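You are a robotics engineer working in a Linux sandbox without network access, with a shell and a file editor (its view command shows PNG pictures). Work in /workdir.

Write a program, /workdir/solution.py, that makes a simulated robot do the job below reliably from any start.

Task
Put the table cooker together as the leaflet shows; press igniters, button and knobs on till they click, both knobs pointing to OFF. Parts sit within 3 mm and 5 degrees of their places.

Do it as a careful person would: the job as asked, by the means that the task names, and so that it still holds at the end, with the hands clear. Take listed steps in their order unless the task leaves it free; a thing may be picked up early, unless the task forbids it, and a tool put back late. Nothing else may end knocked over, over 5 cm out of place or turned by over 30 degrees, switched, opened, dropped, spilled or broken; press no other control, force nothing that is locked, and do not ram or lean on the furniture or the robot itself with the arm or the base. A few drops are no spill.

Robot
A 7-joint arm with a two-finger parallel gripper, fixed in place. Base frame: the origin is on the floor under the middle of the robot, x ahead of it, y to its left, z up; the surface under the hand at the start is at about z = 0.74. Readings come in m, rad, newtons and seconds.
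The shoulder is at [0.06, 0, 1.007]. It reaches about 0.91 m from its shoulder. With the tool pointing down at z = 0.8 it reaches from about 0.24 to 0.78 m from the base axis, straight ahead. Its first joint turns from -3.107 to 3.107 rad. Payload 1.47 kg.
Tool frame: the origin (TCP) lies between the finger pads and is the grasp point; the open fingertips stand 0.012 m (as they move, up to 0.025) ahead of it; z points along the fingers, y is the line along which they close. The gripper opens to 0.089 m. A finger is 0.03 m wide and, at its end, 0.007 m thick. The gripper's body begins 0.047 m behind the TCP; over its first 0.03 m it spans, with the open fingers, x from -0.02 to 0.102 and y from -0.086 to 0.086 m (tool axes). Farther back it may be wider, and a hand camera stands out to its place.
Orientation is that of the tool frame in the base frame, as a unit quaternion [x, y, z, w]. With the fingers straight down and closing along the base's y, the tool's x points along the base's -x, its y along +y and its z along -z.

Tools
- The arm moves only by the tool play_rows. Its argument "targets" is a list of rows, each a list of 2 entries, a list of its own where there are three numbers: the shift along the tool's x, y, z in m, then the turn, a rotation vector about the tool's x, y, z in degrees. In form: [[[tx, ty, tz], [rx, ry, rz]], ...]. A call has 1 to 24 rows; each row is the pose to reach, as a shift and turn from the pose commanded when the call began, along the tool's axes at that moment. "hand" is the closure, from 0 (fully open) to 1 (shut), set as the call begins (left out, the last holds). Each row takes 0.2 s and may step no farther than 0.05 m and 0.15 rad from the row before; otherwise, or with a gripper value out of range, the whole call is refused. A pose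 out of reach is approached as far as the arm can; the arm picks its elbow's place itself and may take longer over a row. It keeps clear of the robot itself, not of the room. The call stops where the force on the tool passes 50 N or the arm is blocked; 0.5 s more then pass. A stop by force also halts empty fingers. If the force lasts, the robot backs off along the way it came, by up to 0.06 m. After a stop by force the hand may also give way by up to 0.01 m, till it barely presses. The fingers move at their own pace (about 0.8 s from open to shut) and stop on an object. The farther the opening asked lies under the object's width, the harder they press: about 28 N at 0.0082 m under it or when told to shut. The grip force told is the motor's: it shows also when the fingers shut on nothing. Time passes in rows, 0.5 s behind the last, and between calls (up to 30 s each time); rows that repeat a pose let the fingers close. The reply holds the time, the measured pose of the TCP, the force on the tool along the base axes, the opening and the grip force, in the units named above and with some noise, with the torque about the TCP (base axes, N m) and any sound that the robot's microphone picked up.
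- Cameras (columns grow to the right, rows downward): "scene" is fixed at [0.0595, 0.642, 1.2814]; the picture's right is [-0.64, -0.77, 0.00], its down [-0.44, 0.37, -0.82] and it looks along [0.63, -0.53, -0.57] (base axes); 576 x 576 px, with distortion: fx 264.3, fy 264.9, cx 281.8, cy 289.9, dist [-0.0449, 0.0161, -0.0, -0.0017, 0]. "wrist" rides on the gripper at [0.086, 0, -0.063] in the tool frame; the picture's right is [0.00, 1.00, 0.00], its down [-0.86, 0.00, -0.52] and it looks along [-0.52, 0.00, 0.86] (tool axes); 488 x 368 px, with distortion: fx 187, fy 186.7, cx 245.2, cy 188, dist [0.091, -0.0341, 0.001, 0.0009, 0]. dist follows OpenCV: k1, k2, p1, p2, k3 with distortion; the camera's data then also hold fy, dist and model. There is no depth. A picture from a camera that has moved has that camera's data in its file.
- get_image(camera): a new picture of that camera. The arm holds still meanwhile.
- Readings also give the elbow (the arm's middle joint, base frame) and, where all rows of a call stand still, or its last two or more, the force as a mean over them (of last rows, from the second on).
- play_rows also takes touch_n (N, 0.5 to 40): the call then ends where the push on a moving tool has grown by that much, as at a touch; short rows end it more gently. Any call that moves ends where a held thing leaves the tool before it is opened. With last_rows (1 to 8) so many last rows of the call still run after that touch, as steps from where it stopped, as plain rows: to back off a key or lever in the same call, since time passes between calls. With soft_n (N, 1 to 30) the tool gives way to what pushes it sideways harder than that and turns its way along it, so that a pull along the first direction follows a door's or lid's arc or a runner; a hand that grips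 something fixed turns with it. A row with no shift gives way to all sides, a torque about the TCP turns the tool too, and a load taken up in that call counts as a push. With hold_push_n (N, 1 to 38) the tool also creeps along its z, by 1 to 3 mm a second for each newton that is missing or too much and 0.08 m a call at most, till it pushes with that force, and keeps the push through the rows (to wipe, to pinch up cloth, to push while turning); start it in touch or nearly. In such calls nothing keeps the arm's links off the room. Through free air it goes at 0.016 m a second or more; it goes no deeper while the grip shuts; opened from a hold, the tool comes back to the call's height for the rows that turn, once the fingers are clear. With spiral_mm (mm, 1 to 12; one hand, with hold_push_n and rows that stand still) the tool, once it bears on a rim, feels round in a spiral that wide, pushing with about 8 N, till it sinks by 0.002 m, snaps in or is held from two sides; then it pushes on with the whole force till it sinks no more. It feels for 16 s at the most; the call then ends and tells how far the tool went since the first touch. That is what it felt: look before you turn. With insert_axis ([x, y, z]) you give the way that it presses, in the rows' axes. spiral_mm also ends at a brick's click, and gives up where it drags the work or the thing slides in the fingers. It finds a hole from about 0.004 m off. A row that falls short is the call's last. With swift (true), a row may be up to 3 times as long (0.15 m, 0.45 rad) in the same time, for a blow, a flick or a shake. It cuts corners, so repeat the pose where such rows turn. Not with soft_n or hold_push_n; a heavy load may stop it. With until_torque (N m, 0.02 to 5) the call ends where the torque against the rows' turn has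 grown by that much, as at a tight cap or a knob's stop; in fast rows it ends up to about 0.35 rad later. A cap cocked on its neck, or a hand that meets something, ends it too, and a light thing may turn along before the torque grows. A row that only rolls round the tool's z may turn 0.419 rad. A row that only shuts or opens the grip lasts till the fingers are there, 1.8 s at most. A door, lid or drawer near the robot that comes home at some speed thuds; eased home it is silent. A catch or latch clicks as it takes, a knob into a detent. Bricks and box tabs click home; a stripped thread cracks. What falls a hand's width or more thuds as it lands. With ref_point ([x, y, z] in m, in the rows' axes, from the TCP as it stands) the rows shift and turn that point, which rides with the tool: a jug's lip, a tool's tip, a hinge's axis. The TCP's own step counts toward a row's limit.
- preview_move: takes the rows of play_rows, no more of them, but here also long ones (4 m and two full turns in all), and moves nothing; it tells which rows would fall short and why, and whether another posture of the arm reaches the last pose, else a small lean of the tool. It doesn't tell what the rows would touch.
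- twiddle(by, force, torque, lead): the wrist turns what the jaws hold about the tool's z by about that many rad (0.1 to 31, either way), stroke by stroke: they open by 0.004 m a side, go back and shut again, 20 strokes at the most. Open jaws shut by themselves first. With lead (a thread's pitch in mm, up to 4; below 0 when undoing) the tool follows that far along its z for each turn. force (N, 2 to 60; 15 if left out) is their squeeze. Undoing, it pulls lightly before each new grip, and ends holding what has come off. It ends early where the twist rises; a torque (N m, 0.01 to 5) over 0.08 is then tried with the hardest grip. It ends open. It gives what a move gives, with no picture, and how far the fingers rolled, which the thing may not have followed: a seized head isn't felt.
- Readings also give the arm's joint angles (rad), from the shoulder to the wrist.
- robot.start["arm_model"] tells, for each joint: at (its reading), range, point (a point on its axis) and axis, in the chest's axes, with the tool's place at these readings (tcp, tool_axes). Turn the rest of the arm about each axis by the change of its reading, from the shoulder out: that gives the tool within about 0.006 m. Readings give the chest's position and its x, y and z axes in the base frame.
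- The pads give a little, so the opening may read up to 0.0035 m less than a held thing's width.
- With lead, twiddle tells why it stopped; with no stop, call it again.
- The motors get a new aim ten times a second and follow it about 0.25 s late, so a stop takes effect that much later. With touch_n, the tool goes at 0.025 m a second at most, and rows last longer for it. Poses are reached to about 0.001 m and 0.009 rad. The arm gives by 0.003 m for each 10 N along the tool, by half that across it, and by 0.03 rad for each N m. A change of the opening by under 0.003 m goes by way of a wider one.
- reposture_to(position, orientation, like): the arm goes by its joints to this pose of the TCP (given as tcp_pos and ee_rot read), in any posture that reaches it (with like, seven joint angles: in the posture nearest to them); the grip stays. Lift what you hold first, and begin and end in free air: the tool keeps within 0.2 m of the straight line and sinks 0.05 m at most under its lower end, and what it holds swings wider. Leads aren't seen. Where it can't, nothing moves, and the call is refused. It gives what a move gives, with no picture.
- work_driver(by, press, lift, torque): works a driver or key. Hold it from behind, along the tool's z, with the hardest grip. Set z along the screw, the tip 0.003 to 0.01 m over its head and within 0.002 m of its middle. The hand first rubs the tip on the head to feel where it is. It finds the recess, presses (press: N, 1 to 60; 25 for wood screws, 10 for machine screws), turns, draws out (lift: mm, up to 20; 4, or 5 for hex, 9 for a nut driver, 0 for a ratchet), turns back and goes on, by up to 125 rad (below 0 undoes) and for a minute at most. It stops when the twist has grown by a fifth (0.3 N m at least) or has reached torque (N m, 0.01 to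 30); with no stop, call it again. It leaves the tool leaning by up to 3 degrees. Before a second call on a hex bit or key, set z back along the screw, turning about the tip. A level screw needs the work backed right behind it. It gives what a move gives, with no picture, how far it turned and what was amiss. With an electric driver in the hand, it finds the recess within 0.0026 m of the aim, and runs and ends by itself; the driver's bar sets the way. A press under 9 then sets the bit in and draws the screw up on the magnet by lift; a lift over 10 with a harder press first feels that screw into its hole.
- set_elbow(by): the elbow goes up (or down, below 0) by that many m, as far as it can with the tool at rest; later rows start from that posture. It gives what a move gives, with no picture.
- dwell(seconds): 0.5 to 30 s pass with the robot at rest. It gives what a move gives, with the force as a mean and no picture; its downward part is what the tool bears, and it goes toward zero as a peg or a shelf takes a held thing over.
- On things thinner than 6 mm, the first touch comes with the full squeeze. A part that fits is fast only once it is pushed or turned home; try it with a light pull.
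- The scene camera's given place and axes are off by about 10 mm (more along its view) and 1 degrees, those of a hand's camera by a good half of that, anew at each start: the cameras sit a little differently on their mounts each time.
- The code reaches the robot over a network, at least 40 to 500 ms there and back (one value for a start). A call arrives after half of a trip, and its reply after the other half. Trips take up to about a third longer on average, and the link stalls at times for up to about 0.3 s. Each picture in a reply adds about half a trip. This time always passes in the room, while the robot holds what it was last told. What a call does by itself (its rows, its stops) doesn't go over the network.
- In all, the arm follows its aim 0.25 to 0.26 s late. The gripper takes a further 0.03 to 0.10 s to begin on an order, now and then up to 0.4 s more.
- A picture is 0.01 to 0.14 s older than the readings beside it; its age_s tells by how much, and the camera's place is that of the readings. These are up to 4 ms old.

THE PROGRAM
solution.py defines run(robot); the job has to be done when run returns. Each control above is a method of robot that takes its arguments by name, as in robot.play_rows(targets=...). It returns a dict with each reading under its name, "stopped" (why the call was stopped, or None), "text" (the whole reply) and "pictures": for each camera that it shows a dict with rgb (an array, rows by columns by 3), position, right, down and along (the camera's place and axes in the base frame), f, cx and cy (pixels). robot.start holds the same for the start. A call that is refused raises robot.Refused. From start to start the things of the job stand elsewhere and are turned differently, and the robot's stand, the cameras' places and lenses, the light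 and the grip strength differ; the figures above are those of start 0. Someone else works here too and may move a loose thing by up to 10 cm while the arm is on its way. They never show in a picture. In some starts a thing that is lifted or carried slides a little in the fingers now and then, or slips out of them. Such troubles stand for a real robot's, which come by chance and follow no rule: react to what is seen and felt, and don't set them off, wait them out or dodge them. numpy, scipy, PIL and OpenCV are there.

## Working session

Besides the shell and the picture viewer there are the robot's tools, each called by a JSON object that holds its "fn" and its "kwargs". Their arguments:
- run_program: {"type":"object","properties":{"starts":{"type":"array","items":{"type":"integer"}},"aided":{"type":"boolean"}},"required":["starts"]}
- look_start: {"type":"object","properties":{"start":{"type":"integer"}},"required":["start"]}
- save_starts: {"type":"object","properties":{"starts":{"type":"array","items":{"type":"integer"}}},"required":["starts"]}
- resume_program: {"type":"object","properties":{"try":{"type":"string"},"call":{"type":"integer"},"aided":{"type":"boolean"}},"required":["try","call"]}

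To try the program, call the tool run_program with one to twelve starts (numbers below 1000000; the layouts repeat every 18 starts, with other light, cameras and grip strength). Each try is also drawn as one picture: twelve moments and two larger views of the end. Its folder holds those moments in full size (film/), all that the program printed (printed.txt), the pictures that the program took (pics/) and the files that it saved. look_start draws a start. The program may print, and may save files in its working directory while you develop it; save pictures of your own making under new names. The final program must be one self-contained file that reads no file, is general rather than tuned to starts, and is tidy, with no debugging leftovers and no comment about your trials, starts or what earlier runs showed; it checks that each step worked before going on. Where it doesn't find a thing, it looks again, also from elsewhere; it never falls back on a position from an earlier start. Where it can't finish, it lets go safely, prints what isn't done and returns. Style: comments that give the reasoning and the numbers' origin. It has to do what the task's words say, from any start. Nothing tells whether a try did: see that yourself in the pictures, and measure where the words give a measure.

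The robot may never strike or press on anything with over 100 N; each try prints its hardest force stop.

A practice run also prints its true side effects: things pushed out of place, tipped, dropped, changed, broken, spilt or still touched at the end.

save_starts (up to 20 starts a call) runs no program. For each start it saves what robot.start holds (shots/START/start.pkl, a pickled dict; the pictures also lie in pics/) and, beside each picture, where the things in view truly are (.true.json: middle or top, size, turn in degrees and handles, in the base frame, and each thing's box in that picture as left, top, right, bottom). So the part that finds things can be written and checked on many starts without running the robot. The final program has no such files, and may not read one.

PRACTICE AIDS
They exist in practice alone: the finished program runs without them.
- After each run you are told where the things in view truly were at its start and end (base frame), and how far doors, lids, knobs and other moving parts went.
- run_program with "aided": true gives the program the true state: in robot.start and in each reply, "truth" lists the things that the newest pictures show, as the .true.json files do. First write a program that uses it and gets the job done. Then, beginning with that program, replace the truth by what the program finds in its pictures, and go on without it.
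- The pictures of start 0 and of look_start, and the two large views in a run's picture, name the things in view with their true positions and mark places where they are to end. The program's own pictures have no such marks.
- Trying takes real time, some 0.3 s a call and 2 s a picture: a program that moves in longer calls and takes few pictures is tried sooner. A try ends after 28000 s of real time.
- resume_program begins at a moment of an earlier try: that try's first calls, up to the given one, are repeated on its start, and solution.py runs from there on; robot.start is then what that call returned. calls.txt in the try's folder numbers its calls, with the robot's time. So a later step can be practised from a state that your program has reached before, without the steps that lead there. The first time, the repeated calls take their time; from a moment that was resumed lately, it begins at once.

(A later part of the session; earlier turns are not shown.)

```bash
cd /workdir/dev; cat src/h_grips.py src/e_table.py
```

```text
# ------------------------------------------------------------- choosing a grip

HALF_FINGER, LEAST_PAD = 0.015, 2.5 * MM      # a spot lies at least so far within the pads
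APPROACH_GAP, RELEASE_GAP = 5.5 * MM, 3 * MM  # between each open pad and the part
HOVER = 0.055                                 # from here the camera sees the part in the middle of its picture
TIGHT, ROOMY = 1.1 * MM, 4 * MM               # the hand is placed to about 1 mm
HALT_DROPS = 0, 1.5 * MM                      # a part that falls no farther stays upright
LEANS = np.array([0, 10, -10, 20, -20, 30, -30, 40, -40, 48, -48, 56, -56, 64, -64]) * DEG


class Grip:
    """The tool's pose on a part (tool, in the part's frame), with the spot that the pads close on.
    The grips of one family differ only by a turn that leaves the part looking the same."""

    def __init__(self, tool, spot, width, cost=0.0, family=None):
        self.tool, self.spot, self.width, self.cost, self.family = tool, spot, width, cost, family or self
        self.part = tool.inverse()

    def opening(self, gap):
        return min(self.width + 2 * gap, OPEN)

    def slid(self, x):
        """This grip after the part has shifted by x[:3] and turned about the spot by x[3:], in tool axes."""
        spot = Pose(self.part(self.spot))
        return Grip((spot.varied(x) @ spot.inverse() @ self.part).inverse(), self.spot, self.width)


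def pad_depth(lean, aside, depth):
    """How far behind the fingers' end a spot lies that is by aside off their middle, toward their lower
    corner, and by depth over that corner."""
    return (depth - (HALF_FINGER - aside) * abs(np.sin(lean))) / np.cos(lean)


def pinch_pose(spot, closing, lean, aside, on_pad, width):
    """The tool that closes on the spot along the heading closing, leaned about that line."""
    R = hand_down(closing + np.pi / 2, lean * level(closing + np.pi))
    return Pose(spot - R @ [aside * np.sign(lean), 0, fingertip(width) - on_pad], R)


def standing_grips(part):
    for pinch, lean in itertools.product(part.kind.pinches, LEANS):
        aside = min(0.02 * abs(np.sin(lean)), 9 * MM)
        for closing, (rank, depth), flip in itertools.product(pinch.headings, enumerate(pinch.depths),
                                                              (0, np.pi) if pinch.spot[:2].any() else (0,)):
            spot, on_pad = spin(closing) @ pinch.spot, pad_depth(lean, aside, depth)
            if on_pad >= LEAST_PAD:
                family = pinch, lean, depth, flip, closing if part.kind is KNOB else 0
                yield Grip(pinch_pose(spot, closing + flip, lean, aside, on_pad, pinch.width), spot, pinch.width,
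                           pinch.cost + 1.2 * abs(lean) + 0.1 * rank, family)


def lying_grips(part):
    """Grips across a round part that lies on its side, with the fingers' corners at least 1.3 mm over the ground."""
    pinch, along = part.kind.pinches[0], heading(part.pose.axis)
    for lean, side, aside, back in itertools.product(LEANS, SIDES, np.array([-8, 0, 8, 12.3]) * MM, (1.5, 4, 7)):
        spot, on_pad = (pinch.spot[2] - back * MM) * UP, min(pad_depth(lean, aside, pinch.width / 2 - 1.3 * MM), 7 * MM)
        if on_pad >= LEAST_PAD and (lean or not aside):
            tool = pinch_pose(part.pose(spot), along + side * np.pi / 2, lean, aside, on_pad, pinch.width)
            yield Grip(part.pose.inverse() @ tool, spot, pinch.width, 0.5 * abs(lean) + 20 * abs(aside) - 0.08 * back + 0.6)


def rising(tool):
    """The way up that keeps a part between the pads."""
    return unit(UP - tool.R[:, 1] * tool.R[2, 1])


class Plan:
    """A grip and where it takes the part: to goal, or by drop over it if the fingers have no room there."""

    def __init__(self, grip, goal, drop):
        self.grip, self.goal, self.drop = grip, goal, drop


class Planner:
    def __init__(self, mover):
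        self.mover, self.arm, self.table = mover, mover.arm, mover.table

    def posture_cost(self, tool):
        """The camera is best kept off the robot's side, where the last joint runs out, and the arm well
        away from its full stretch and from singular postures."""
        lean = angle_between(tool.axis, -UP)
        if lean > 66 * DEG or not (self.mover.reaches(tool) and self.mover.reaches(tool.raised(HOVER))):
            return np.inf
        roll, spare, agility = abs(self.arm.roll(tool)), self.arm.spare_reach(tool), self.arm.agility(tool)
        return (0.04 * roll + 0.7 * max(roll - 2.2, 0) + 0.2 * lean + 12 * max(0.03 - spare, 0)
                + 13 * max(2 * STIFF - agility, 0))

    def least_room(self, tool, widths, part):
        room = np.inf
        for width in widths:
            room = min(room, self.mover.room(tool, width, [part])) if room >= TIGHT else room
        return room

    def pick_cost(self, part, grip):
        """What the lack of room costs, around the hand at the part and on its way down, and the lack of sight."""
        tool, opening = part.pose @ grip.tool, grip.opening(APPROACH_GAP)
        room = self.least_room(tool, (opening, grip.width), part)
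        if room < TIGHT:
            return np.inf
        fingers = tool(hand_points(round(opening / MM)))
        if any(part.clearance(fingers + height * rising(tool)) < TIGHT for height in (0, 0.006)):
            return np.inf
        for height, needed in ((0.008, TIGHT), (0.025, ROOMY), (HOVER, 2 * ROOMY)):
            if self.mover.room(tool.shifted(height * rising(tool)), opening, [part]) < needed:
                return np.inf
        blind = not self.mover.in_sight(part.pose.p + 5 * MM * UP, tool.shifted(HOVER * rising(tool)))
        return 0.1 * max(ROOMY - room, 0) / MM + 0.4 * blind

    def best_place(self, part, grip, goals, drops):
        """The cost of the best of the goals for this grip, the tool's pose there and the least drop that
        leaves the fingers room."""
        widths, best, compared = (grip.opening(RELEASE_GAP), grip.width), (np.inf, None, 0), 0
        tools = [goal @ grip.tool for goal in goals]
        for posture, tool in sorted(zip(map(self.posture_cost, tools), tools), key=lambda option: option[0]):
            if posture >= best[0] - 0.03 or compared > 6:
                break
            if (self.least_room(tool.raised(drops[-1]), widths, part) >= TIGHT
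                    and self.mover.room(tool.raised(HOVER), widths[0], [part]) > 2 * ROOMY):
                rooms = ((self.least_room(tool.raised(drop), widths, part), drop) for drop in drops)
                room, drop = next(option for option in rooms if option[0] >= TIGHT)
                cost, compared = posture + 0.05 * (drop + max(ROOMY - room, 0)) / MM, compared + 1
                if cost < best[0]:
                    best = cost, tool, drop
        return best

    def plan(self, part, goals, drops, avoid=()):
        """The cheapest grip that takes the part to one of the goals, or None.  Grips like those to avoid
        cost more.  The search ends where no further grip can do clearly better."""
        options = []
        for grip in lying_grips(part) if part.pose.lying else standing_grips(part):
            tool = part.pose @ grip.tool
            tried = sum(angle_between(tool.R[:, 0], other.R[:, 0]) < 20 * DEG for other in avoid)
            options.append((grip.cost + self.posture_cost(tool) + 0.5 * tried, grip))
        places, best = {}, (np.inf, None)
        for cost, grip in sorted(options, key=lambda option: option[0]):
            least = min([place[0] for place in places.values()], default=0)
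            if cost + (least if best[1] else 0) >= best[0] - 0.05:
                break
            if cost + places.get(grip.family, [0])[0] < best[0]:
                cost += self.pick_cost(part, grip)
                if cost < best[0]:
                    if grip.family not in places:
                        places[grip.family] = self.best_place(part, grip, goals, drops)
                    more, tool, drop = places[grip.family]
                    if cost + more < best[0]:
                        best = cost + more, Plan(grip, tool @ grip.part, drop)
        return best[1]

    def plan_seat(self, part, seat, avoid=()):
        goals = [self.table.cooker.pose @ Pose(seat.pose.p, spin(yaw)) for yaw in seat.yaws]
        # A part that is let go early must already be 3 mm deep in its hole.
        drops = [0] if seat.clicks else spread(0, min(seat.entry - 3 * MM, 8 * MM), MM)
        return self.plan(part, goals, drops, avoid)

    def free_spots(self, part, count, reach=0.45):
        """Flat, empty places on the boards or beside the cooker, about so far from the shoulder."""
        points = self.table.cooker.pose(grid(0.15, 0.42, 0.02).reshape(-1, 3) - [0.02, 0, COOKER_HEIGHT])
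        origins, axes = self.table.resting(points, part.shape.radius + 0.015)
        rims = np.min([self.table.resting(points + 0.03 * level(a), MM)[0][:, 2] for a in QUARTERS], 0)
        spots = []
        for origin in origins[(axes[:, 2] > 0.9999) & (rims > origins[:, 2] - MM)]:
            room = min(body.clearance(origin[None] + 0.01 * UP, 0.2) for body in self.table.screens(part))
            if room > part.shape.radius + 0.012:
                spots.append((abs(norm((origin - self.arm.shoulder)[:2]) - reach) - 2 * min(room, 0.11), origin))
        chosen = []
        for _, origin in sorted(spots, key=lambda spot: spot[0]):
            if len(chosen) < count and all(norm(origin - other) > 0.05 for other in chosen):
                chosen.append(origin)
        return chosen

    def ledges(self, part):
        """Places along the sides of the cooker's top, where the corner of a leaning finger can hang over."""
        spots = [self.table.cooker.pose(np.array([x, side * (0.164 - part.kind.foot), 0]))
                 for x in (-0.08, -0.05) for side in SIDES]
        return [spot for spot in spots if self.table.clearance(spot[None] + 0.025 * UP, [part]) > 0.02]

    def standing_goals(self, spots):
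        return [Pose(spot, spin(yaw) @ self.table.cooker.pose.R) for spot in spots for yaw in ALL_ROUND[::2]]

    def lying_goals(self, part):
        """With its top toward the robot, a hand that leans outward can take a lying part and stand it up.
        The wrist needs room for that, so the places lie farther out."""
        level_now = align(part.pose.axis, level(heading(part.pose.axis))) @ part.pose.R
        return [Pose(spot + part.kind.foot * UP, spin(self.arm.bearing(spot) + yaw - heading(-part.pose.axis)) @ level_now)
                for spot in self.free_spots(part, 4, 0.6) for yaw in np.array([0, 40, -40]) * DEG]

    def plan_halt(self, part, avoid=()):
        """A move to a free place from where the part can be gripped better: stood up if that can be done."""
        spots = self.free_spots(part, 4) + (self.ledges(part) if part.pose.lying else [])
        plan = self.plan(part, self.standing_goals(spots), HALT_DROPS, avoid)
        return self.plan(part, self.lying_goals(part), HALT_DROPS, avoid) if part.pose.lying and not plan else plan

    def plan_move(self, part, seat, avoid):
        """The next move for a part, and whether that takes it to its seat.  Where the leaflet leaves no
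        room at all, the hand may brush the outer 12 or 24 mm of the light sheet, which then slides a little."""
        leaflet = self.table.leaflet
        for half in (210, 198, 186) if leaflet and leaflet.clearance(part.middle[None], 0.1) < 0.1 else (210,):
            if leaflet:
                leaflet.shape = leaflet_shape(half)
            direct = self.plan_seat(part, seat, avoid)
            if plan := direct or self.plan_halt(part, avoid):
                return plan, bool(direct)
        raise Hopeless(f"there is no room to grip the {part.kind.name}")

    def plan_put_away(self, part, grip):
        """A free place for a part that is held in this way, or None."""
        goals = self.lying_goals(part) if part.pose.lying else self.standing_goals(self.free_spots(part, 6))
        _, tool, drop = self.best_place(part, grip, goals, spread(0, 6 * MM, 2 * MM))
        return tool and Plan(grip, tool @ grip.part, drop)


# ------------------------------------------------------------------ the table

@lru_cache(maxsize=None)
def hand_points(millimetres):
    """Points on the hand at this opening: close together on the fingers, farther apart behind them."""
    shape = gripper_shape(millimetres * MM)
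    return np.vstack([solid.surface((5 if solid.high[2] > -0.01 else 12) * MM) for solid in shape.solids])


class Part(Body):
    """A part where it was last seen, with the views that show it there and how well they do."""

    def __init__(self, kind, pose, views=(), score=0.0):
        super().__init__(kind.shape, pose)
        self.kind, self.views, self.score, self.seat, self.inspected = kind, list(views), score, None, False

    @property
    def middle(self):
        return self.pose(self.shape.height / 2 * UP)

    def overlaps(self, other):
        """Two sightings that run well into each other can't both be true."""
        if other.shape.radius < self.shape.radius:
            return other.overlaps(self)
        if self.shape.radius > 0.04:
            return other.clearance(self.pose(self.kind.face)) < 0 or norm(other.pose.p - self.pose.p) < 0.08
        spine = self.pose(np.outer([0.1, 0.5, 0.9], self.shape.height * UP))
        return other.clearance(spine) < 0.7 * self.shape.radius or norm(other.pose.p - self.pose.p) < 0.015


class Table:
    """What is known to stand on the table."""

    def __init__(self):
        self.z, self.cooker, self.leaflet, self.boards, self.parts = TABLE_Z, None, None, [], []
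        self.grey = None   # the bare table's colour in this light
        self.frame = None  # the cooker's pose when it was first seen

    @property
    def fixtures(self):
        return [body for body in (self.cooker, self.leaflet) if body]

    def screens(self, *skip):
        """What may hide a part."""
        return [body for body in self.fixtures + self.parts if body not in skip]

    def clearance(self, points, skip=(), enough=0.03):
        """The least distance from the points to anything here, as far as it is under enough."""
        room = min(points[:, 2].min() - self.z, self.leaflet.clearance(points, enough) if self.leaflet else enough)
        low = points[points[:, 2] < self.z + 0.095 + enough]  # all else stays under the top of a fitted pan support
        if len(low):
            middle, size = (low.min(0) + low.max(0)) / 2, norm(np.ptp(low, axis=0)) / 2 + enough
            for body in [self.cooker, *self.boards, *self.parts]:
                if body not in skip and norm(body.pose.p - middle) < size + body.shape.radius + 0.02:
                    room = min(room, body.clearance(low, max(room, MM)))
        return room

    def rim_room(self, points):
        """How far the points keep within the table's sides and back, where walls may stand.  The table is
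        1.33 m wide and reaches 0.6 m behind the cooker, which stands in the middle of its width."""
        x, y, _ = self.frame.local(points).T
        return min(0.6 - x.max(), 0.665 - np.abs(y).max())

    def resting(self, points, foot):
        """Origins and axes of things with this foot that stand under the points: flat on the table or on
        a board, or tilted with one side on a board's edge."""
        z, axes = np.full(len(points), self.z), np.tile(UP, (len(points), 1))
        for board in self.boards:
            local = board.pose.local(points) * [1, 1, 0]
            outward = (local - np.clip(local, *board.shape.bounds)) @ board.pose.R.T
            gap = norm(outward)
            tilt = np.arctan2(BOARD_HEIGHT, gap + foot) * ((gap > 0) & (gap < foot))
            z += np.where(gap == 0, BOARD_HEIGHT, foot * np.sin(tilt))
            axes += unit(outward) * np.tan(tilt)[:, None]
        return np.column_stack([points[:, :2], z]), unit(axes)

    def heights(self, points, bodies):
        """The height of what lies under each point: the table, a board or one of these bodies."""
        return np.max([np.full(len(points), self.z)]
                      + [body.heights(points) for body in self.boards + bodies if body is not self.leaflet], 0)

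    def likeness(self, shades, colour, light=LIGHT):
        """How well these shades agree with a colour, from 0 to 1, in the light of this range that suits best."""
        off = shades - self.grey - colour[0]
        off[..., 0] -= np.clip(off[..., 0], *light)
        return np.exp(-0.5 * ((off / colour[1]) ** 2).sum(-1))

    def light(self, shades):
        """The range of the light in which these shades of the table or a board were seen."""
        off = shades[:, None] - self.grey - GROUNDS
        ground = off[norm(off[..., 1:]) < 0.12, 0]
        return np.clip(np.percentile(ground, (35, 65)), *LIGHT) if len(ground) > 4 else LIGHT


class Mover:
    """Takes the hand, and what it holds, from place to place without touching anything."""

    def __init__(self, arm, table):
        self.arm, self.table = arm, table
        self.held, self.grip = None, None  # the part in the hand, and how it is held

    def room(self, pose, width, skip=(), angles=None):
        """The least gap between the arm at this pose and the things on and around the table."""
        table, hand, links = self.table, pose(hand_points(round(width / MM))), self.arm.links(pose, angles)
        return min(table.clearance(hand, skip), table.clearance(links, skip, 0.09) - 0.06,
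                   table.rim_room(hand), table.rim_room(links) - 0.08,
                   *(norm(self.arm.wrist(pose)[0] - block) - 0.04 for block in self.arm.blocks))

    def free_room(self, pose, angles=None):
        room = self.room(pose, self.arm.width, [self.held], angles)
        if self.held:
            room = min(room, self.table.clearance((pose @ self.grip.part)(self.held.shape.surface), [self.held]))
        return room

    def reaches(self, pose, spare=0.012):
        arm = self.arm
        return (arm.spare_reach(pose) > spare and abs(arm.roll(pose)) < ROLL_LIMIT
                and arm.bend(pose) > BEND_LIMIT and arm.agility(pose) > STIFF)

    def lifted(self, pose, z):
        """The pose at a height of at least z, drawn in as far as the arm's reach then asks."""
        if pose.p[2] >= z:
            return pose
        pose = pose.raised(z - pose.p[2])
        return pose.shifted(1.2 * min(self.arm.spare_stretch(pose) - 5 * MM, 0) * level(self.arm.bearing(pose.p)))

    def ways(self, goal):
        """The corners of ways to the goal, the lowest first: straight, over the top, by way of the cooker's
        middle, or by way of a place farther out, where the hand can lean over without the wrist flipping."""
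        arm, start = self.arm, self.arm.pose
        for z in min(start.p[2], goal.p[2]) + np.array([0, 0.03, 0.06, 0.09, 0.13, 0.18, 0.25]):
            first, last = self.lifted(start, z), self.lifted(goal, z)
            yield first, last, goal
            direct = arm.between(first, last, arm.angles[6])
            middle = np.array([*self.table.cooker.pose.p[:2], max(z, self.table.z + 0.15)])
            yield first, Pose(middle, direct[len(direct) // 2].R), last, goal
            if max(angle_between(pose.axis, -UP) for pose in (start, goal)) > 25 * DEG:
                leaning = max((first, last), key=lambda pose: pose.axis[2])
                out = 0.12 * level(arm.bearing(leaning.p))
                yield first, Pose(leaning.p + out, first.R), Pose(leaning.p + out, last.R), last, goal

    def rows_through(self, corners):
        """The rows through these corners and the joint angles at each, or nothing if the arm can't follow."""
        arm = self.arm
        path, postures = [arm.pose], [arm.angles]
        for corner in corners:
            if apart(corner, path[-1]) > MM or corner is corners[-1]:
                # The arm lags by a quarter of a second: a repeated row keeps it from cutting the corner.
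                rows = arm.between(path[-1], corner, postures[-1][6]) + [corner] * (corner is not corners[-1])
                if not (traced := arm.joints.trace(postures[-1], rows)):
                    return [], []
                path, postures = path + rows, postures + traced
        return path[1:], postures[1:]

    def route(self, goal, most_twist=1.9):
        """The first of the ways that is clear; near its ends it may be as tight as these are."""
        arm = self.arm
        start_room, least = self.free_room(arm.pose, arm.angles), min(0, arm.spare_reach(arm.pose) - 2 * MM)
        for corners in self.ways(goal):
            path, postures = self.rows_through(corners)
            if not path or twist(postures[-1]) > most_twist or min(map(arm.spare_reach, path)) < least:
                continue
            ends = (arm.pose, start_room), (goal, max(self.free_room(goal, postures[-1]), 0))
            # Where a joint turns fast, the tool strays from its line.
            margins = 0.015 + 0.07 * np.maximum(np.abs(np.diff([arm.angles, *postures], axis=0)).max(1) - 0.25, 0)
            if all(self.free_room(pose, angles) > min(margin, *(room - MM + 0.3 * norm(pose.p - end.p) for end, room in ends))
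                   for pose, angles, margin in zip(path, postures, margins)):
                return path
        raise NoWay("there is no clear way for the arm")

    def untwist(self):
        """Brings the arm back to its plain posture, which the robot does by a wide swing of its own choosing.
        So it is done 0.25 m over the table's near side, as far as the hand can get there."""
        arm = self.arm
        plain = np.array([arm.bearing(self.table.cooker.pose.p), -0.5, 0, 2.4, 0, 1.24, 0])
        try:
            arm.follow(self.route(arm.joints.place(plain)[0], np.inf))
        except NoWay:
            arm.shift(self.lifted(arm.pose, self.table.z + 0.3).p - arm.pose.p, 0.02, touch_n=8)
        log("untwist", np.round(arm.angles, 1))
        arm.reposture(plain)
        log("untwisted", np.round(arm.angles, 1))

    def travel(self, goal, **options):
        """The arm is untwisted if it finds no way otherwise, and with an empty hand already as a precaution."""
        arm = self.arm
        arm.raise_elbow()
        if not self.held and (abs(arm.angles[2]) > 1.1 or abs(arm.angles[4]) > 1.6):
            self.untwist()
        try:
            path = self.route(goal)
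        except NoWay:
            if twist(arm.angles) < 0.5:
                raise
            self.untwist()
            path = self.route(goal)
        arm.follow(path, **options)

    def viewpoints(self, target, distance, slant, side):
        """Poses from which the hand camera sees the target past the fingers, the best first.  The line of
        sight should slant so much from the vertical, with the camera turned by side from straight outward."""
        camera, bearing, options = self.arm.mount.camera.p, self.arm.bearing(target), []
        for swing, lean, inward in itertools.product(np.array([0, 30, -30, 60, -60, 90, -90, 120, -120]) * DEG,
                                                     np.array([0, 15, 30, 45, 58]) * DEG,
                                                     np.array([5, 18, 31]) * DEG):
            # The picture spans from 13 degrees outside the tool's axis to the fingertips, 45 degrees inside.
            R = hand_down(bearing + swing, -lean * level(bearing + swing + np.pi / 2))
            pose = Pose(target - R @ (distance * np.array([-np.sin(inward), 0, np.cos(inward)]) + camera), R)
            cost = abs(abs(lean - inward) - slant) + 0.2 * lean + 0.3 * abs(inward - 25 * DEG)
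            options.append((cost + (0.4 if side else 0.15) * abs(swing - side), pose))
        for _, pose in sorted(options, key=lambda option: option[0]):
            if self.reaches(pose) and self.free_room(pose) > 0.02 and self.in_sight(target, pose):
                yield pose

    def in_sight(self, target, pose):
        return not any(body.hides(target[None], pose(self.arm.mount.camera.p))[0] for body in self.table.fixtures)

    def look_at(self, target, distance, slant=0.0, side=0.0):
        """A picture of the target from about this distance, or None if the arm can't take one."""
        for farther in (0, 0.05, 0.1):
            for pose in itertools.islice(self.viewpoints(target, distance + farther, slant, side), 3):
                with suppress(NoWay):
                    self.travel(pose)
                    return self.arm.look()
        return None

    def close_ups(self, target, distance):
        """Pictures of the target from both sides, which tell its height, and from above."""
        ways = np.array([(30, 60), (10, 0), (30, -60)]) * DEG
        return [view for view in (self.look_at(target, distance, *way) for way in ways) if view]
```

```bash
cd /workdir/dev; cat src/c_camera.py src/d_arm.py
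```

```text
# ------------------------------------------------------------------ cameras

def reported_camera(picture):
    u, _, v = np.linalg.svd(np.column_stack([picture["right"], picture["down"], picture["along"]]))
    return Pose(picture["position"], u @ v)


def reported_tool(reply):
    return Pose(reply["tcp_pos"], Rotation.from_quat(reply["ee_rot"]).as_matrix())


class Mount:
    """How the hand camera sits on the tool: as reported, and with the error that the calibration finds."""

    def __init__(self, start):
        self.reported = reported_tool(start).inverse() @ reported_camera(start["pictures"]["wrist"])
        self.bias = np.zeros(3)   # of the camera's reported place against the TCP's, in base axes
        self.error = np.zeros(6)  # shift and turn of the true camera, in tool axes

    @property
    def camera(self):
        return self.reported.varied(self.error)

    def tool(self, picture):
        return reported_camera(picture).shifted(-self.bias) @ self.reported.inverse()

    def match_readings(self, views):
        """Makes the tool's pose from a picture agree with the TCP readings, which steer the arm."""
        cameras = [reported_camera(view.picture) for view in views]
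        R = Rotation.from_matrix([view.reading.R.T @ c.R for view, c in zip(views, cameras)]).mean().as_matrix()
        rows = [np.hstack([c.R @ R.T, np.eye(3)]) for c in cameras] + [0.3 * np.eye(6)[3:]]
        gaps = [c.p - view.reading.p for view, c in zip(views, cameras)] + [np.zeros(3)]
        x = np.linalg.lstsq(np.vstack(rows), np.concatenate(gaps), rcond=None)[0]
        self.reported, self.bias = Pose(x[:3], R), x[3:]


def sample(image, pixels, how=cv2.INTER_LINEAR):
    """The image at these pixel positions (any shape that ends in 2); zero outside of it."""
    flat = pixels.reshape(-1, 2)
    block = np.zeros((-(-len(flat) // 512) * 512 + 512, 2), np.float32)
    block[:len(flat)] = flat
    values = cv2.remap(image, block.reshape(-1, 512, 2), None, how)
    return values.reshape(len(block), *image.shape[2:])[:len(flat)].reshape(pixels.shape[:-1] + image.shape[2:])


class View:
    """One picture with its camera.  Without a mount it is the scene camera's."""

    def __init__(self, picture, mount=None, reply=None):
        self.picture, self.mount, self.rgb = picture, mount, picture["rgb"]
        if mount:
            self.reading = reported_tool(reply)
            self.hand = gripper_shape(reply["width"])
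            del self.hand.solids[2]  # the camera's own housing
        self.update()

    def update(self):
        """Takes over the mount's newest calibration."""
        self.__dict__.pop("free", None)
        if self.mount:
            self.tool = self.mount.tool(self.picture)
            self.camera = self.tool @ self.mount.camera
        else:
            self.camera = reported_camera(self.picture)

    def lens(self, X):
        """Pixels of points in the camera's frame."""
        c = self.picture
        k1, k2, p1, p2, k3 = c.get("dist", np.zeros(5))
        depth = np.maximum(X[..., 2], 1e-4)
        x, y = np.clip(X[..., 0] / depth, -9, 9), np.clip(X[..., 1] / depth, -9, 9)
        r2 = np.minimum(x * x + y * y, 3.0)  # the polynomial folds back beyond the picture's corners
        gain = 1 + r2 * (k1 + r2 * (k2 + r2 * k3))
        return np.stack([c["cx"] + c["f"] * (x * gain + 2 * p1 * x * y + p2 * (r2 + 2 * x * x)),
                         c["cy"] + c.get("fy", c["f"]) * (y * gain + p1 * (r2 + 2 * y * y) + 2 * p2 * x * y)], -1)

    def project(self, X):
        return self.lens(self.camera.local(X))

    def within(self, pixels, border=3):
        return ((pixels >= border) & (pixels < np.array(self.rgb.shape[1::-1]) - border)).all(-1)

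    def sees(self, X, screens=()):
        """1 for each point that is in the picture and hidden neither by the hand nor by a screen."""
        seen = sample(self.free, self.project(X), cv2.INTER_NEAREST) * (self.camera.local(X)[..., 2] > 0.02)
        for screen in screens if seen.any() else ():
            seen *= ~screen.hides(X.reshape(-1, 3), self.camera.p).reshape(seen.shape)
        return seen

    @cached_property
    def free(self):
        """1 where the picture isn't covered by the hand."""
        mask = np.ones(self.rgb.shape[:2], np.uint8)
        for solid in self.hand.solids if self.mount else ():
            X = self.mount.camera.local(solid.surface(10 * MM))
            X = X[X[:, 2] > 0.3 * norm(X)]
            if len(X):
                cv2.fillConvexPoly(mask, cv2.convexHull(self.lens(X).round().astype(np.int32)), 0)
        return cv2.erode(mask, np.ones((5, 5), np.uint8), borderValue=0).astype(np.float32)

    @cached_property
    def colour(self):
        return self.rgb.astype(np.float32)

    @cached_property
    def shades(self):
        """Logarithms of green, red : green and green : blue.  A shadow or a colour cast only shifts them."""
        r, g, b = np.moveaxis(np.log(cv2.GaussianBlur(self.colour, (0, 0), 0.6) + 6), 2, 0)
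        return np.stack([g, r - g, g - b], -1)

    @cached_property
    def tone(self):
        """Square roots of the colours, scaled to 255: an edge in a shadow then counts nearly as much."""
        return cv2.GaussianBlur(16 * np.sqrt(self.colour + 4), (0, 0), 0.6)

    @cached_property
    def gradients(self):
        return [cv2.Scharr(self.tone, cv2.CV_32F, *axis, scale=1 / 32) for axis in ((1, 0), (0, 1))]

    @cached_property
    def grain(self):
        """The gradient that counts as no edge: most of a picture is smooth, so its median is noise."""
        gx, gy = self.gradients
        return max(1.2, 2 * float(np.median(np.sqrt((gx * gx + gy * gy).sum(2)))))

    @cached_property
    def field(self):
        """Edge directions as vectors at twice their angle, so that the sign of the contrast drops out;
        they reach length 1 on any clear edge, and are widened to forgive a pixel of misfit."""
        gx, gy = self.gradients
        tensor = np.stack([(gx * gx - gy * gy).sum(2), (2 * gx * gy).sum(2), (gx * gx + gy * gy).sum(2)], -1)
        tensor = cv2.GaussianBlur(tensor, (0, 0), 0.7)
        return tensor[..., :2] / (tensor[..., 2:] + (2.5 * self.grain) ** 2)

    @cached_property
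    def redness(self):
        """0 to 1.  The enamel has twice as much red as green and about as much blue as green;
        wood, brass and the yellow board all lack blue."""
        r, g, b = np.moveaxis(cv2.GaussianBlur(self.colour, (0, 0), 0.8) + 8, 2, 0)
        return np.clip((np.log(r / g) - 0.8 * np.abs(np.log(g / b)) - 0.12) / 0.3, 0, 1)


# ------------------------------------------------------------- edge fitting

def seen_edges(shape, pose, view, screens):
    """The edge points of a shape at this pose that the view can see, and their tangents (shape's frame)."""
    points, tangents = shape.edges(pose.local(view.camera.p))
    world = pose(points)
    keep = view.within(view.project(world))
    for screen in [*screens, *([Body(view.hand, view.tool)] if view.mount else [])]:
        keep &= ~screen.hides(world, view.camera.p)
    return points[keep], tangents[keep], keep.mean() if len(keep) else 0.0


def image_normals(view, in_camera, points, tangents):
    pixels = view.lens(in_camera(points))
    along = unit(view.lens(in_camera(points + 0.2 * MM * tangents)) - pixels)
    return pixels, along[:, ::-1] * [1, -1]


def find_edges(view, pixels, normals, reach):
    """For each pixel, the offset along its normal to the best edge within reach, and whether there is one."""
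    steps = np.arange(-np.ceil(2 * reach) - 2, np.ceil(2 * reach) + 3) / 2
    profile = sample(view.tone, pixels[:, None] + steps[:, None] * normals[:, None], cv2.INTER_CUBIC)
    slope, steps = norm(profile[:, 2:] - profile[:, :-2]), steps[1:-1]
    before, peak, after = slope[:, :-2], slope[:, 1:-1], slope[:, 2:]
    merit = np.sqrt(peak) * np.exp(-0.5 * (steps[1:-1] / reach) ** 2) * ((peak >= before) & (peak >= after))
    best = np.arange(len(pixels)), merit.argmax(1)
    before, peak, after = before[best], peak[best], after[best]
    offsets = steps[1:-1][best[1]] + 0.25 * (before - after) / np.minimum(before - 2 * peak + after, -1e-6)
    field = sample(view.field, pixels + np.clip(offsets, -reach, reach)[:, None] * normals)
    parallel = (unit(field) * doubled(normals)).sum(1) > 0.6  # within 27 degrees
    return offsets, (merit[best] > 0) & (peak > 1.5 * view.grain) & parallel


def doubled(normals):
    return np.stack([normals[:, 0] ** 2 - normals[:, 1] ** 2, 2 * normals[:, 0] * normals[:, 1]], -1)


def fit_edges(shape, views, model, spreads, reaches, screens=()):
    """Fits the parameters x of model(x, view) -> (shape's pose, camera's pose) to the edges in the views.

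    x starts at 0 and is held there by the spreads (its standard deviations).  The edges are searched anew
    within each of the reaches (pixels).  Returns x and, for each view, the share of the visible edge
    points that lie on an edge of the picture and the share of the edges that is visible.
    """
    spreads = np.asarray(spreads, float)
    x = np.zeros(len(spreads))

    def in_camera(x, view):
        pose, camera = model(x, view)
        return camera.inverse() @ pose

    for reach in (*reaches, None):
        found, shares = [], []
        for view in views:
            relative = in_camera(x, view)
            points, tangents, visible = seen_edges(shape, view.camera @ relative, view, screens)
            pixels, normals = image_normals(view, relative, points, tangents)
            offsets, good = find_edges(view, pixels, normals, reach or 1.0)
            found.append((view, points[good], (pixels + offsets[:, None] * normals)[good], normals[good]))
            shares.append(((good & (np.abs(offsets) < 0.75)).sum() / (len(good) + 2), visible))
        if reach is None:
            return x, np.array(shares)

        def misfit(x):
            return np.concatenate([((view.lens(in_camera(x, view)(points)) - pixels) * normals).sum(1)
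                                   for view, points, pixels, normals in found])

        errors = misfit(x)
        slopes = np.column_stack([(misfit(x + step) - errors) / 0.01 for step in np.diag(0.01 * spreads)])
        step = np.zeros(len(x))
        for _ in range(4):  # Cauchy weights, so that the edges of other things hardly pull
            weighted = slopes.T / (1 + ((errors + slopes @ step) / (0.3 * reach)) ** 2)
            step = -np.linalg.solve(weighted @ slopes + np.eye(len(x)), weighted @ errors + x / spreads)
        x = x + step * spreads


def fit_pose(shape, pose, views, spreads, reaches, screens=()):
    """Fits the pose of a thing at rest."""
    x, shares = fit_edges(shape, views, lambda x, view: (pose.varied(x), view.camera), spreads, reaches, screens)
    return pose.varied(x), shares


def edge_scores(shape, pose, view, shifts, screens=(), count=90):
    """How well the edges match (about 0 in clutter, up to 1) at each small shift of the pose, and the
    share of them that is in sight.  The outline is projected once and slid over the picture."""
    points, tangents = shape.edges(pose.local(view.camera.p))
    some = np.linspace(0, len(points) - 1, min(count, len(points))).astype(int)
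    points, tangents = points[some], tangents[some]
    clear = np.ones(len(points), bool)
    for screen in screens if len(points) else ():
        clear &= ~screen.hides(pose(points), view.camera.p)
    pixels, normals = image_normals(view, view.camera.inverse() @ pose, points[clear], tangents[clear])
    slopes = (view.project(pose(points[clear]) + MM * np.eye(3)[:, None]) - pixels) / MM
    pixels = pixels + np.tensordot(shifts, slopes, 1)
    free = sample(view.free, pixels, cv2.INTER_NEAREST)
    match = (sample(view.field, pixels) * doubled(normals)).sum(2)
    return (match * free).sum(1) / max(len(points), 1), free.sum(1) / max(len(points), 1)


def best_match(shape, pose, views, shifts, turns=np.zeros((1, 3)), screens=()):
    """The pose with the best match of the edges among these shifts and turns (base axes), and its score."""
    shifts, best = shifts.reshape(-1, 3), (-np.inf, pose)
    middle = pose(shape.bounds[1][2] / 2 * UP)
    for vector in turns:
        turned = Pose(middle + turn(vector) @ (pose.p - middle), turn(vector) @ pose.R)
        match, seen = np.sum([edge_scores(shape, turned, view, shifts, screens, 160) for view in views], 0)
        scores = match / np.maximum(seen, 0.4)
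        if scores.max() > best[0]:
            best = scores.max(), turned.shifted(shifts[scores.argmax()])
    return best[::-1]


def turns_about(axis, span, gap):
    return spread(-span * DEG, span * DEG, gap * DEG)[:, None] * axis


def grid(half_x, half_y, gap):
    x, y = np.meshgrid(spread(-half_x, half_x, gap), spread(-half_y, half_y, gap), indexing="ij")
    return np.stack([x, y, 0 * x], -1)


# ---------------------------------------------------------------------- arm

OPEN = 0.089
ROW_SHIFT, ROW_TURN = 0.04, 0.12  # a little under the limits of a row
ROLL_LIMIT = 2.95                 # of the last joint, 0.1 under its range
BEND_LIMIT = -1.35                # of the wrist joint, 0.3 short of its end
LEVER = 0.3                       # a turn of the tool counts as much as the shift of a point this far from it
STIFF = 0.027                     # an agility under this lies within 0.035 m of a singular posture
SWING = 0.45                      # the most that a joint may turn in a row; it does 0.25 in the row's time


class Lost(Trouble):
    """The held part has left the fingers."""


class NoWay(Trouble):
    """The arm can't get to a pose; nothing was touched."""


class Bump(Trouble):
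    """The arm has met something on a way that was thought to be clear."""


class Hopeless(Trouble):
    """Another go would not help."""


def hand_down(yaw, lean=(0, 0, 0)):
    """The tool pointing down with the camera on the side yaw, then leaned by a level turn vector."""
    return turn(lean) @ spin(yaw) @ np.diag([1.0, -1, -1])


def yaw_and_lean(R):
    lean = align(-UP, R[:, 2])
    return heading((lean.T @ R)[:, 0]), turn_vector(lean)


def jacobian(points, axes, tcp):
    """How the tool shifts and turns with each joint, from the joints' points and axes."""
    return np.hstack([np.cross(axes, tcp - points), LEVER * axes]).T


def twist(angles):
    """How far the upper arm or the forearm is rolled.  Past a quarter turn the arm is on its way into a
    mirrored posture, where its joints soon run against their ends."""
    return max(abs(angles[2]), abs(angles[4]))


class Joints:
    """Foretells the joint angles along a path, from the robot's own model of its arm."""

    def __init__(self, start):
        model = start["arm_model"]
        self.at, self.axes = np.array(model["at"]), unit(np.array(model["axis"]))
        self.points, self.tool = np.array(model["point"]) + start["chest position"], reported_tool(start)
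        self.limits = np.array(model["range"]).T + [[0.04], [-0.04]]

    def place(self, angles):
        """The tool's pose at these angles, a point on each joint's axis, and those axes."""
        frame, points, axes = Pose(), [], []
        for point, axis, R in zip(self.points, self.axes, turn(self.axes * (angles - self.at)[:, None])):
            points.append(frame(point))
            axes.append(frame.R @ axis)
            frame = frame @ Pose(point - R @ point, R)
        return frame @ self.tool, np.array(points), np.array(axes)

    def trace(self, angles, poses):
        """The angles at each of the poses in turn, or None if the arm would fall short or swing round.
        The robot goes from row to row with the least motion of its joints."""
        postures = [angles]
        for goal in poses:
            for _ in range(6):
                tool, points, axes = self.place(angles)
                error = np.concatenate([goal.p - tool.p, LEVER * turn_vector(goal.R @ tool.R.T)])
                if norm(error) < 2 * MM:
                    break
                J = jacobian(points, axes, tool.p)
                angles = np.clip(angles + J.T @ np.linalg.solve(J @ J.T + 1e-4 * np.eye(6), error), *self.limits)
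            if norm(error) > 2 * MM or np.abs(angles - postures[-1]).max() > SWING:
                return None
            postures.append(angles)
        return postures[1:]


class Arm:
    """Moves the tool through poses in the base frame, and knows what the arm can reach."""

    def __init__(self, robot):
        self.robot, self.mount, self.joints, self.clicked = robot, Mount(robot.start), Joints(robot.start), False
        self.take(robot.start)
        points, back = self.joints.points, -self.pose.axis
        self.shoulder, wrist = points[0], points[5] - self.pose.p
        self.hand_length, self.wrist_offset = wrist @ back, norm(np.cross(wrist, back))
        bones = points[3] - points[1], points[5] - points[3]
        self.bones = [norm(bone) for bone in bones]
        self.kinks = [angle_between(bone, self.joints.axes[joint]) for bone, joint in zip(bones, (2, 4))]
        self.blocks = []  # where the wrist was when something held the arm up

    def take(self, reply):
        self.reply, self.pose = reply, reported_tool(reply)
        self.width, self.angles = reply["width"], np.array(reply["joint angles"])
        self.clicked |= "snap" in str(reply.get("heard"))

    def order(self, control, **arguments):
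        try:
            self.take(control(**arguments))
        except self.robot.Refused as refusal:
            raise NoWay(f"the robot refused a move ({refusal})") from None

    def raise_elbow(self):
        """The elbow drifts sideways over time, where it costs reach.  Raising it takes the twist out of the
        upper arm, unless that is near a quarter turn, from where it would go on to a half turn."""
        aside = (self.reply["elbow"] - self.shoulder) @ level(self.bearing(self.wrist(self.pose)[0]) + np.pi / 2)
        if abs(aside) > 0.07 and abs(self.angles[2]) < 1.3 and abs(self.roll(self.pose)) < 2.7:
            with suppress(NoWay):
                self.order(self.robot.set_elbow, by=0.3)

    def reposture(self, angles):
        pose = self.joints.place(angles)[0]
        self.order(self.robot.reposture_to, position=pose.p.tolist(), like=angles.tolist(),
                   orientation=Rotation.from_matrix(pose.R).as_quat().tolist())

    def bearing(self, p):
        return heading(p - self.shoulder)

    # For choosing among thousands of poses, the arm is taken to lie in one plane with the tool, elbow up.

    def wrist(self, pose):
        """The point on the tool's axis where the wrist's crank sits, and the wrist joint at its other end.
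        That points to the shoulder, and so downward once the tool leans outward."""
        crank = pose.p - self.hand_length * pose.axis
        inward = np.cross(pose.axis, np.cross(self.shoulder - 0.15 * UP - crank, pose.axis))
        return crank, crank + self.wrist_offset * unit(inward)

    def arm_plane(self, pose):
        """The axis that the elbow bends about, its place, and the axes of the upper arm and the forearm."""
        (crank, joint), (upper, fore) = self.wrist(pose), self.bones
        line, axis = joint - self.shoulder, np.cross(pose.axis, joint - crank)
        axis = unit(np.cross(line, np.cross(axis, line)))
        rise = np.arccos(np.clip((upper ** 2 + line @ line - fore ** 2) / (2 * upper * norm(line)), -1, 1))
        lift, *kinks = turn(np.outer([-rise, -self.kinks[0], self.kinks[1]], axis))
        elbow = self.shoulder + upper * lift @ unit(line)
        return axis, elbow, kinks[0] @ unit(elbow - self.shoulder), kinks[1] @ unit(joint - elbow)

    def spare_stretch(self, pose):
        return sum(self.bones) - norm(self.wrist(pose)[1] - self.shoulder)

    def spare_reach(self, pose):
        """How much farther the arm could stretch or fold.  Folded, it keeps the tool's axis 0.18 m from the
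        shoulder (given: 0.24 m from the base's axis), and the camera must stay clear of its first link."""
        near = min(norm((pose(point) - self.shoulder)[:2]) - room for point, room in
                   ((np.zeros(3), 0.175), (-self.hand_length * UP, 0.18), (np.array([0.1, 0, -0.07]), 0.12)))
        return min(self.spare_stretch(pose), near)

    def agility(self, pose):
        """The least singular value of the arm's Jacobian; 0.12 is usual.  Near 0 a tiny move makes the
        joints swing round, and the tool strays by centimetres meanwhile."""
        (crank, joint), (axis, elbow, upper, fore) = self.wrist(pose), self.arm_plane(pose)
        axes = np.array([UP, unit(np.cross(UP, upper)), upper, axis, fore, axis, pose.axis])
        points = np.array([self.shoulder] * 3 + [elbow, joint, joint, crank])
        return np.linalg.svd(jacobian(points, axes, pose.p), compute_uv=False)[-1]

    def bend(self, pose):
        """The wrist joint's angle."""
        axis, _, _, fore = self.arm_plane(pose)
        return np.arctan2(np.cross(fore, pose.axis) @ axis, fore @ pose.axis)

    def roll(self, pose):
        """The last joint's angle."""
        crank, joint = self.wrist(pose)
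        return -heading((crank - joint) @ pose.R)

    def links(self, pose, angles=None):
        """Points along the wrist and the forearm; these are up to 0.055 m thick around them."""
        crank, joint = self.wrist(pose)
        forearm = [joint, self.arm_plane(pose)[1]] if angles is None else self.joints.place(angles)[1][[5, 3]]
        corners = [pose.p - 0.16 * pose.axis, crank - 0.03 * pose.axis, *forearm]
        return np.vstack([np.linspace(a, b, 5) for a, b in zip(corners[:-1], corners[1:])])

    def between(self, start, goal, roll, step=ROW_SHIFT):
        """Rows on the line from start to goal, turning the way round that keeps the last joint (at roll to
        begin with) within its range."""
        (yaw, lean), (goal_yaw, goal_lean) = yaw_and_lean(start.R), yaw_and_lean(goal.R)
        turned = wrap(goal_yaw - yaw)
        expected = wrap(self.bearing(goal.p) - self.bearing(start.p)) + roll - self.roll(goal)
        if abs(turned) > 0.3 or abs(self.roll(goal)) < 2.7:
            turned = expected + wrap(turned - expected)
        count = max(1, int(np.ceil(max(norm(goal.p - start.p) / step,
                                       (abs(turned) + norm(goal_lean - lean)) / ROW_TURN))))
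        # The lean goes round with the yaw, so that a level part in a leaning hand stays level.
        goal_lean = spin(-turned) @ goal_lean
        return [Pose(start.p + t * (goal.p - start.p),
                     spin(t * turned) @ hand_down(yaw, lean + t * (goal_lean - lean)))
                for t in np.arange(1, count + 1) / count]

    def rows_to(self, goal, step=ROW_SHIFT):
        return self.between(self.pose, goal, self.angles[6], step)

    def play(self, poses, **options):
        """One call.  Rows count from the commanded pose, which lies within a millimetre of the measured one."""
        rows = [[self.pose.local(pose.p).tolist(), (turn_vector(self.pose.R.T @ pose.R) / DEG).tolist()]
                for pose in poses]
        self.order(self.robot.play_rows, targets=rows, **options)
        stopped = self.reply["stopped"] or ""
        if "left the tool" in stopped:
            raise Lost("it slipped out of the fingers")
        return stopped

    def follow(self, poses, **options):
        """Plays a path through free air.  If something is in the way after all, the tool goes back three rows."""
        path = [self.pose, *poses]
        for first in range(0, len(poses), 24):
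            piece = poses[first:first + 24]
            if stopped := self.play(piece, **options):
                if "blocked" in stopped:
                    self.blocks.append(self.wrist(self.pose)[0])
                reached = np.argmin([apart(pose, self.pose) for pose in path])
                self.play(self.rows_to(path[max(reached - 3, 0)])[:24])
                raise Bump(f"the arm was stopped on its way ({stopped.split(';')[0]})")
            if apart(piece[-1], self.pose) > 0.012:
                raise NoWay("the arm fell short of its aim")

    def shift(self, by, step=ROW_SHIFT, **options):
        """A straight move without any turn: the wrist joints stick and jump when asked for tiny turns."""
        count = int(np.clip(np.ceil(norm(by) / step), 1, 24))
        return self.play([self.pose.shifted(by * (k + 1) / count) for k in range(count)], **options)

    def settle(self, p, tolerance=0.4 * MM):
        for _ in range(4):
            if norm(p - self.pose.p) < tolerance:
                break
            self.shift(p - self.pose.p)

    def set_hand(self, width):
        return self.play([self.pose], hand=closure(width))

    def look(self):
        return View(self.robot.get_image(camera="wrist")["pictures"]["wrist"], self.mount, self.reply)

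    def look_scene(self):
        return View(self.robot.get_image(camera="scene")["pictures"]["scene"])


def apart(a, b):
    """The way from one pose of the tool to another, as a point up at the wrist may go it."""
    return norm(a.p - b.p) + 0.2 * norm(turn_vector(a.R @ b.R.T))


def closure(width):
    return float(np.clip(1 - width / OPEN, 0, 1))
```

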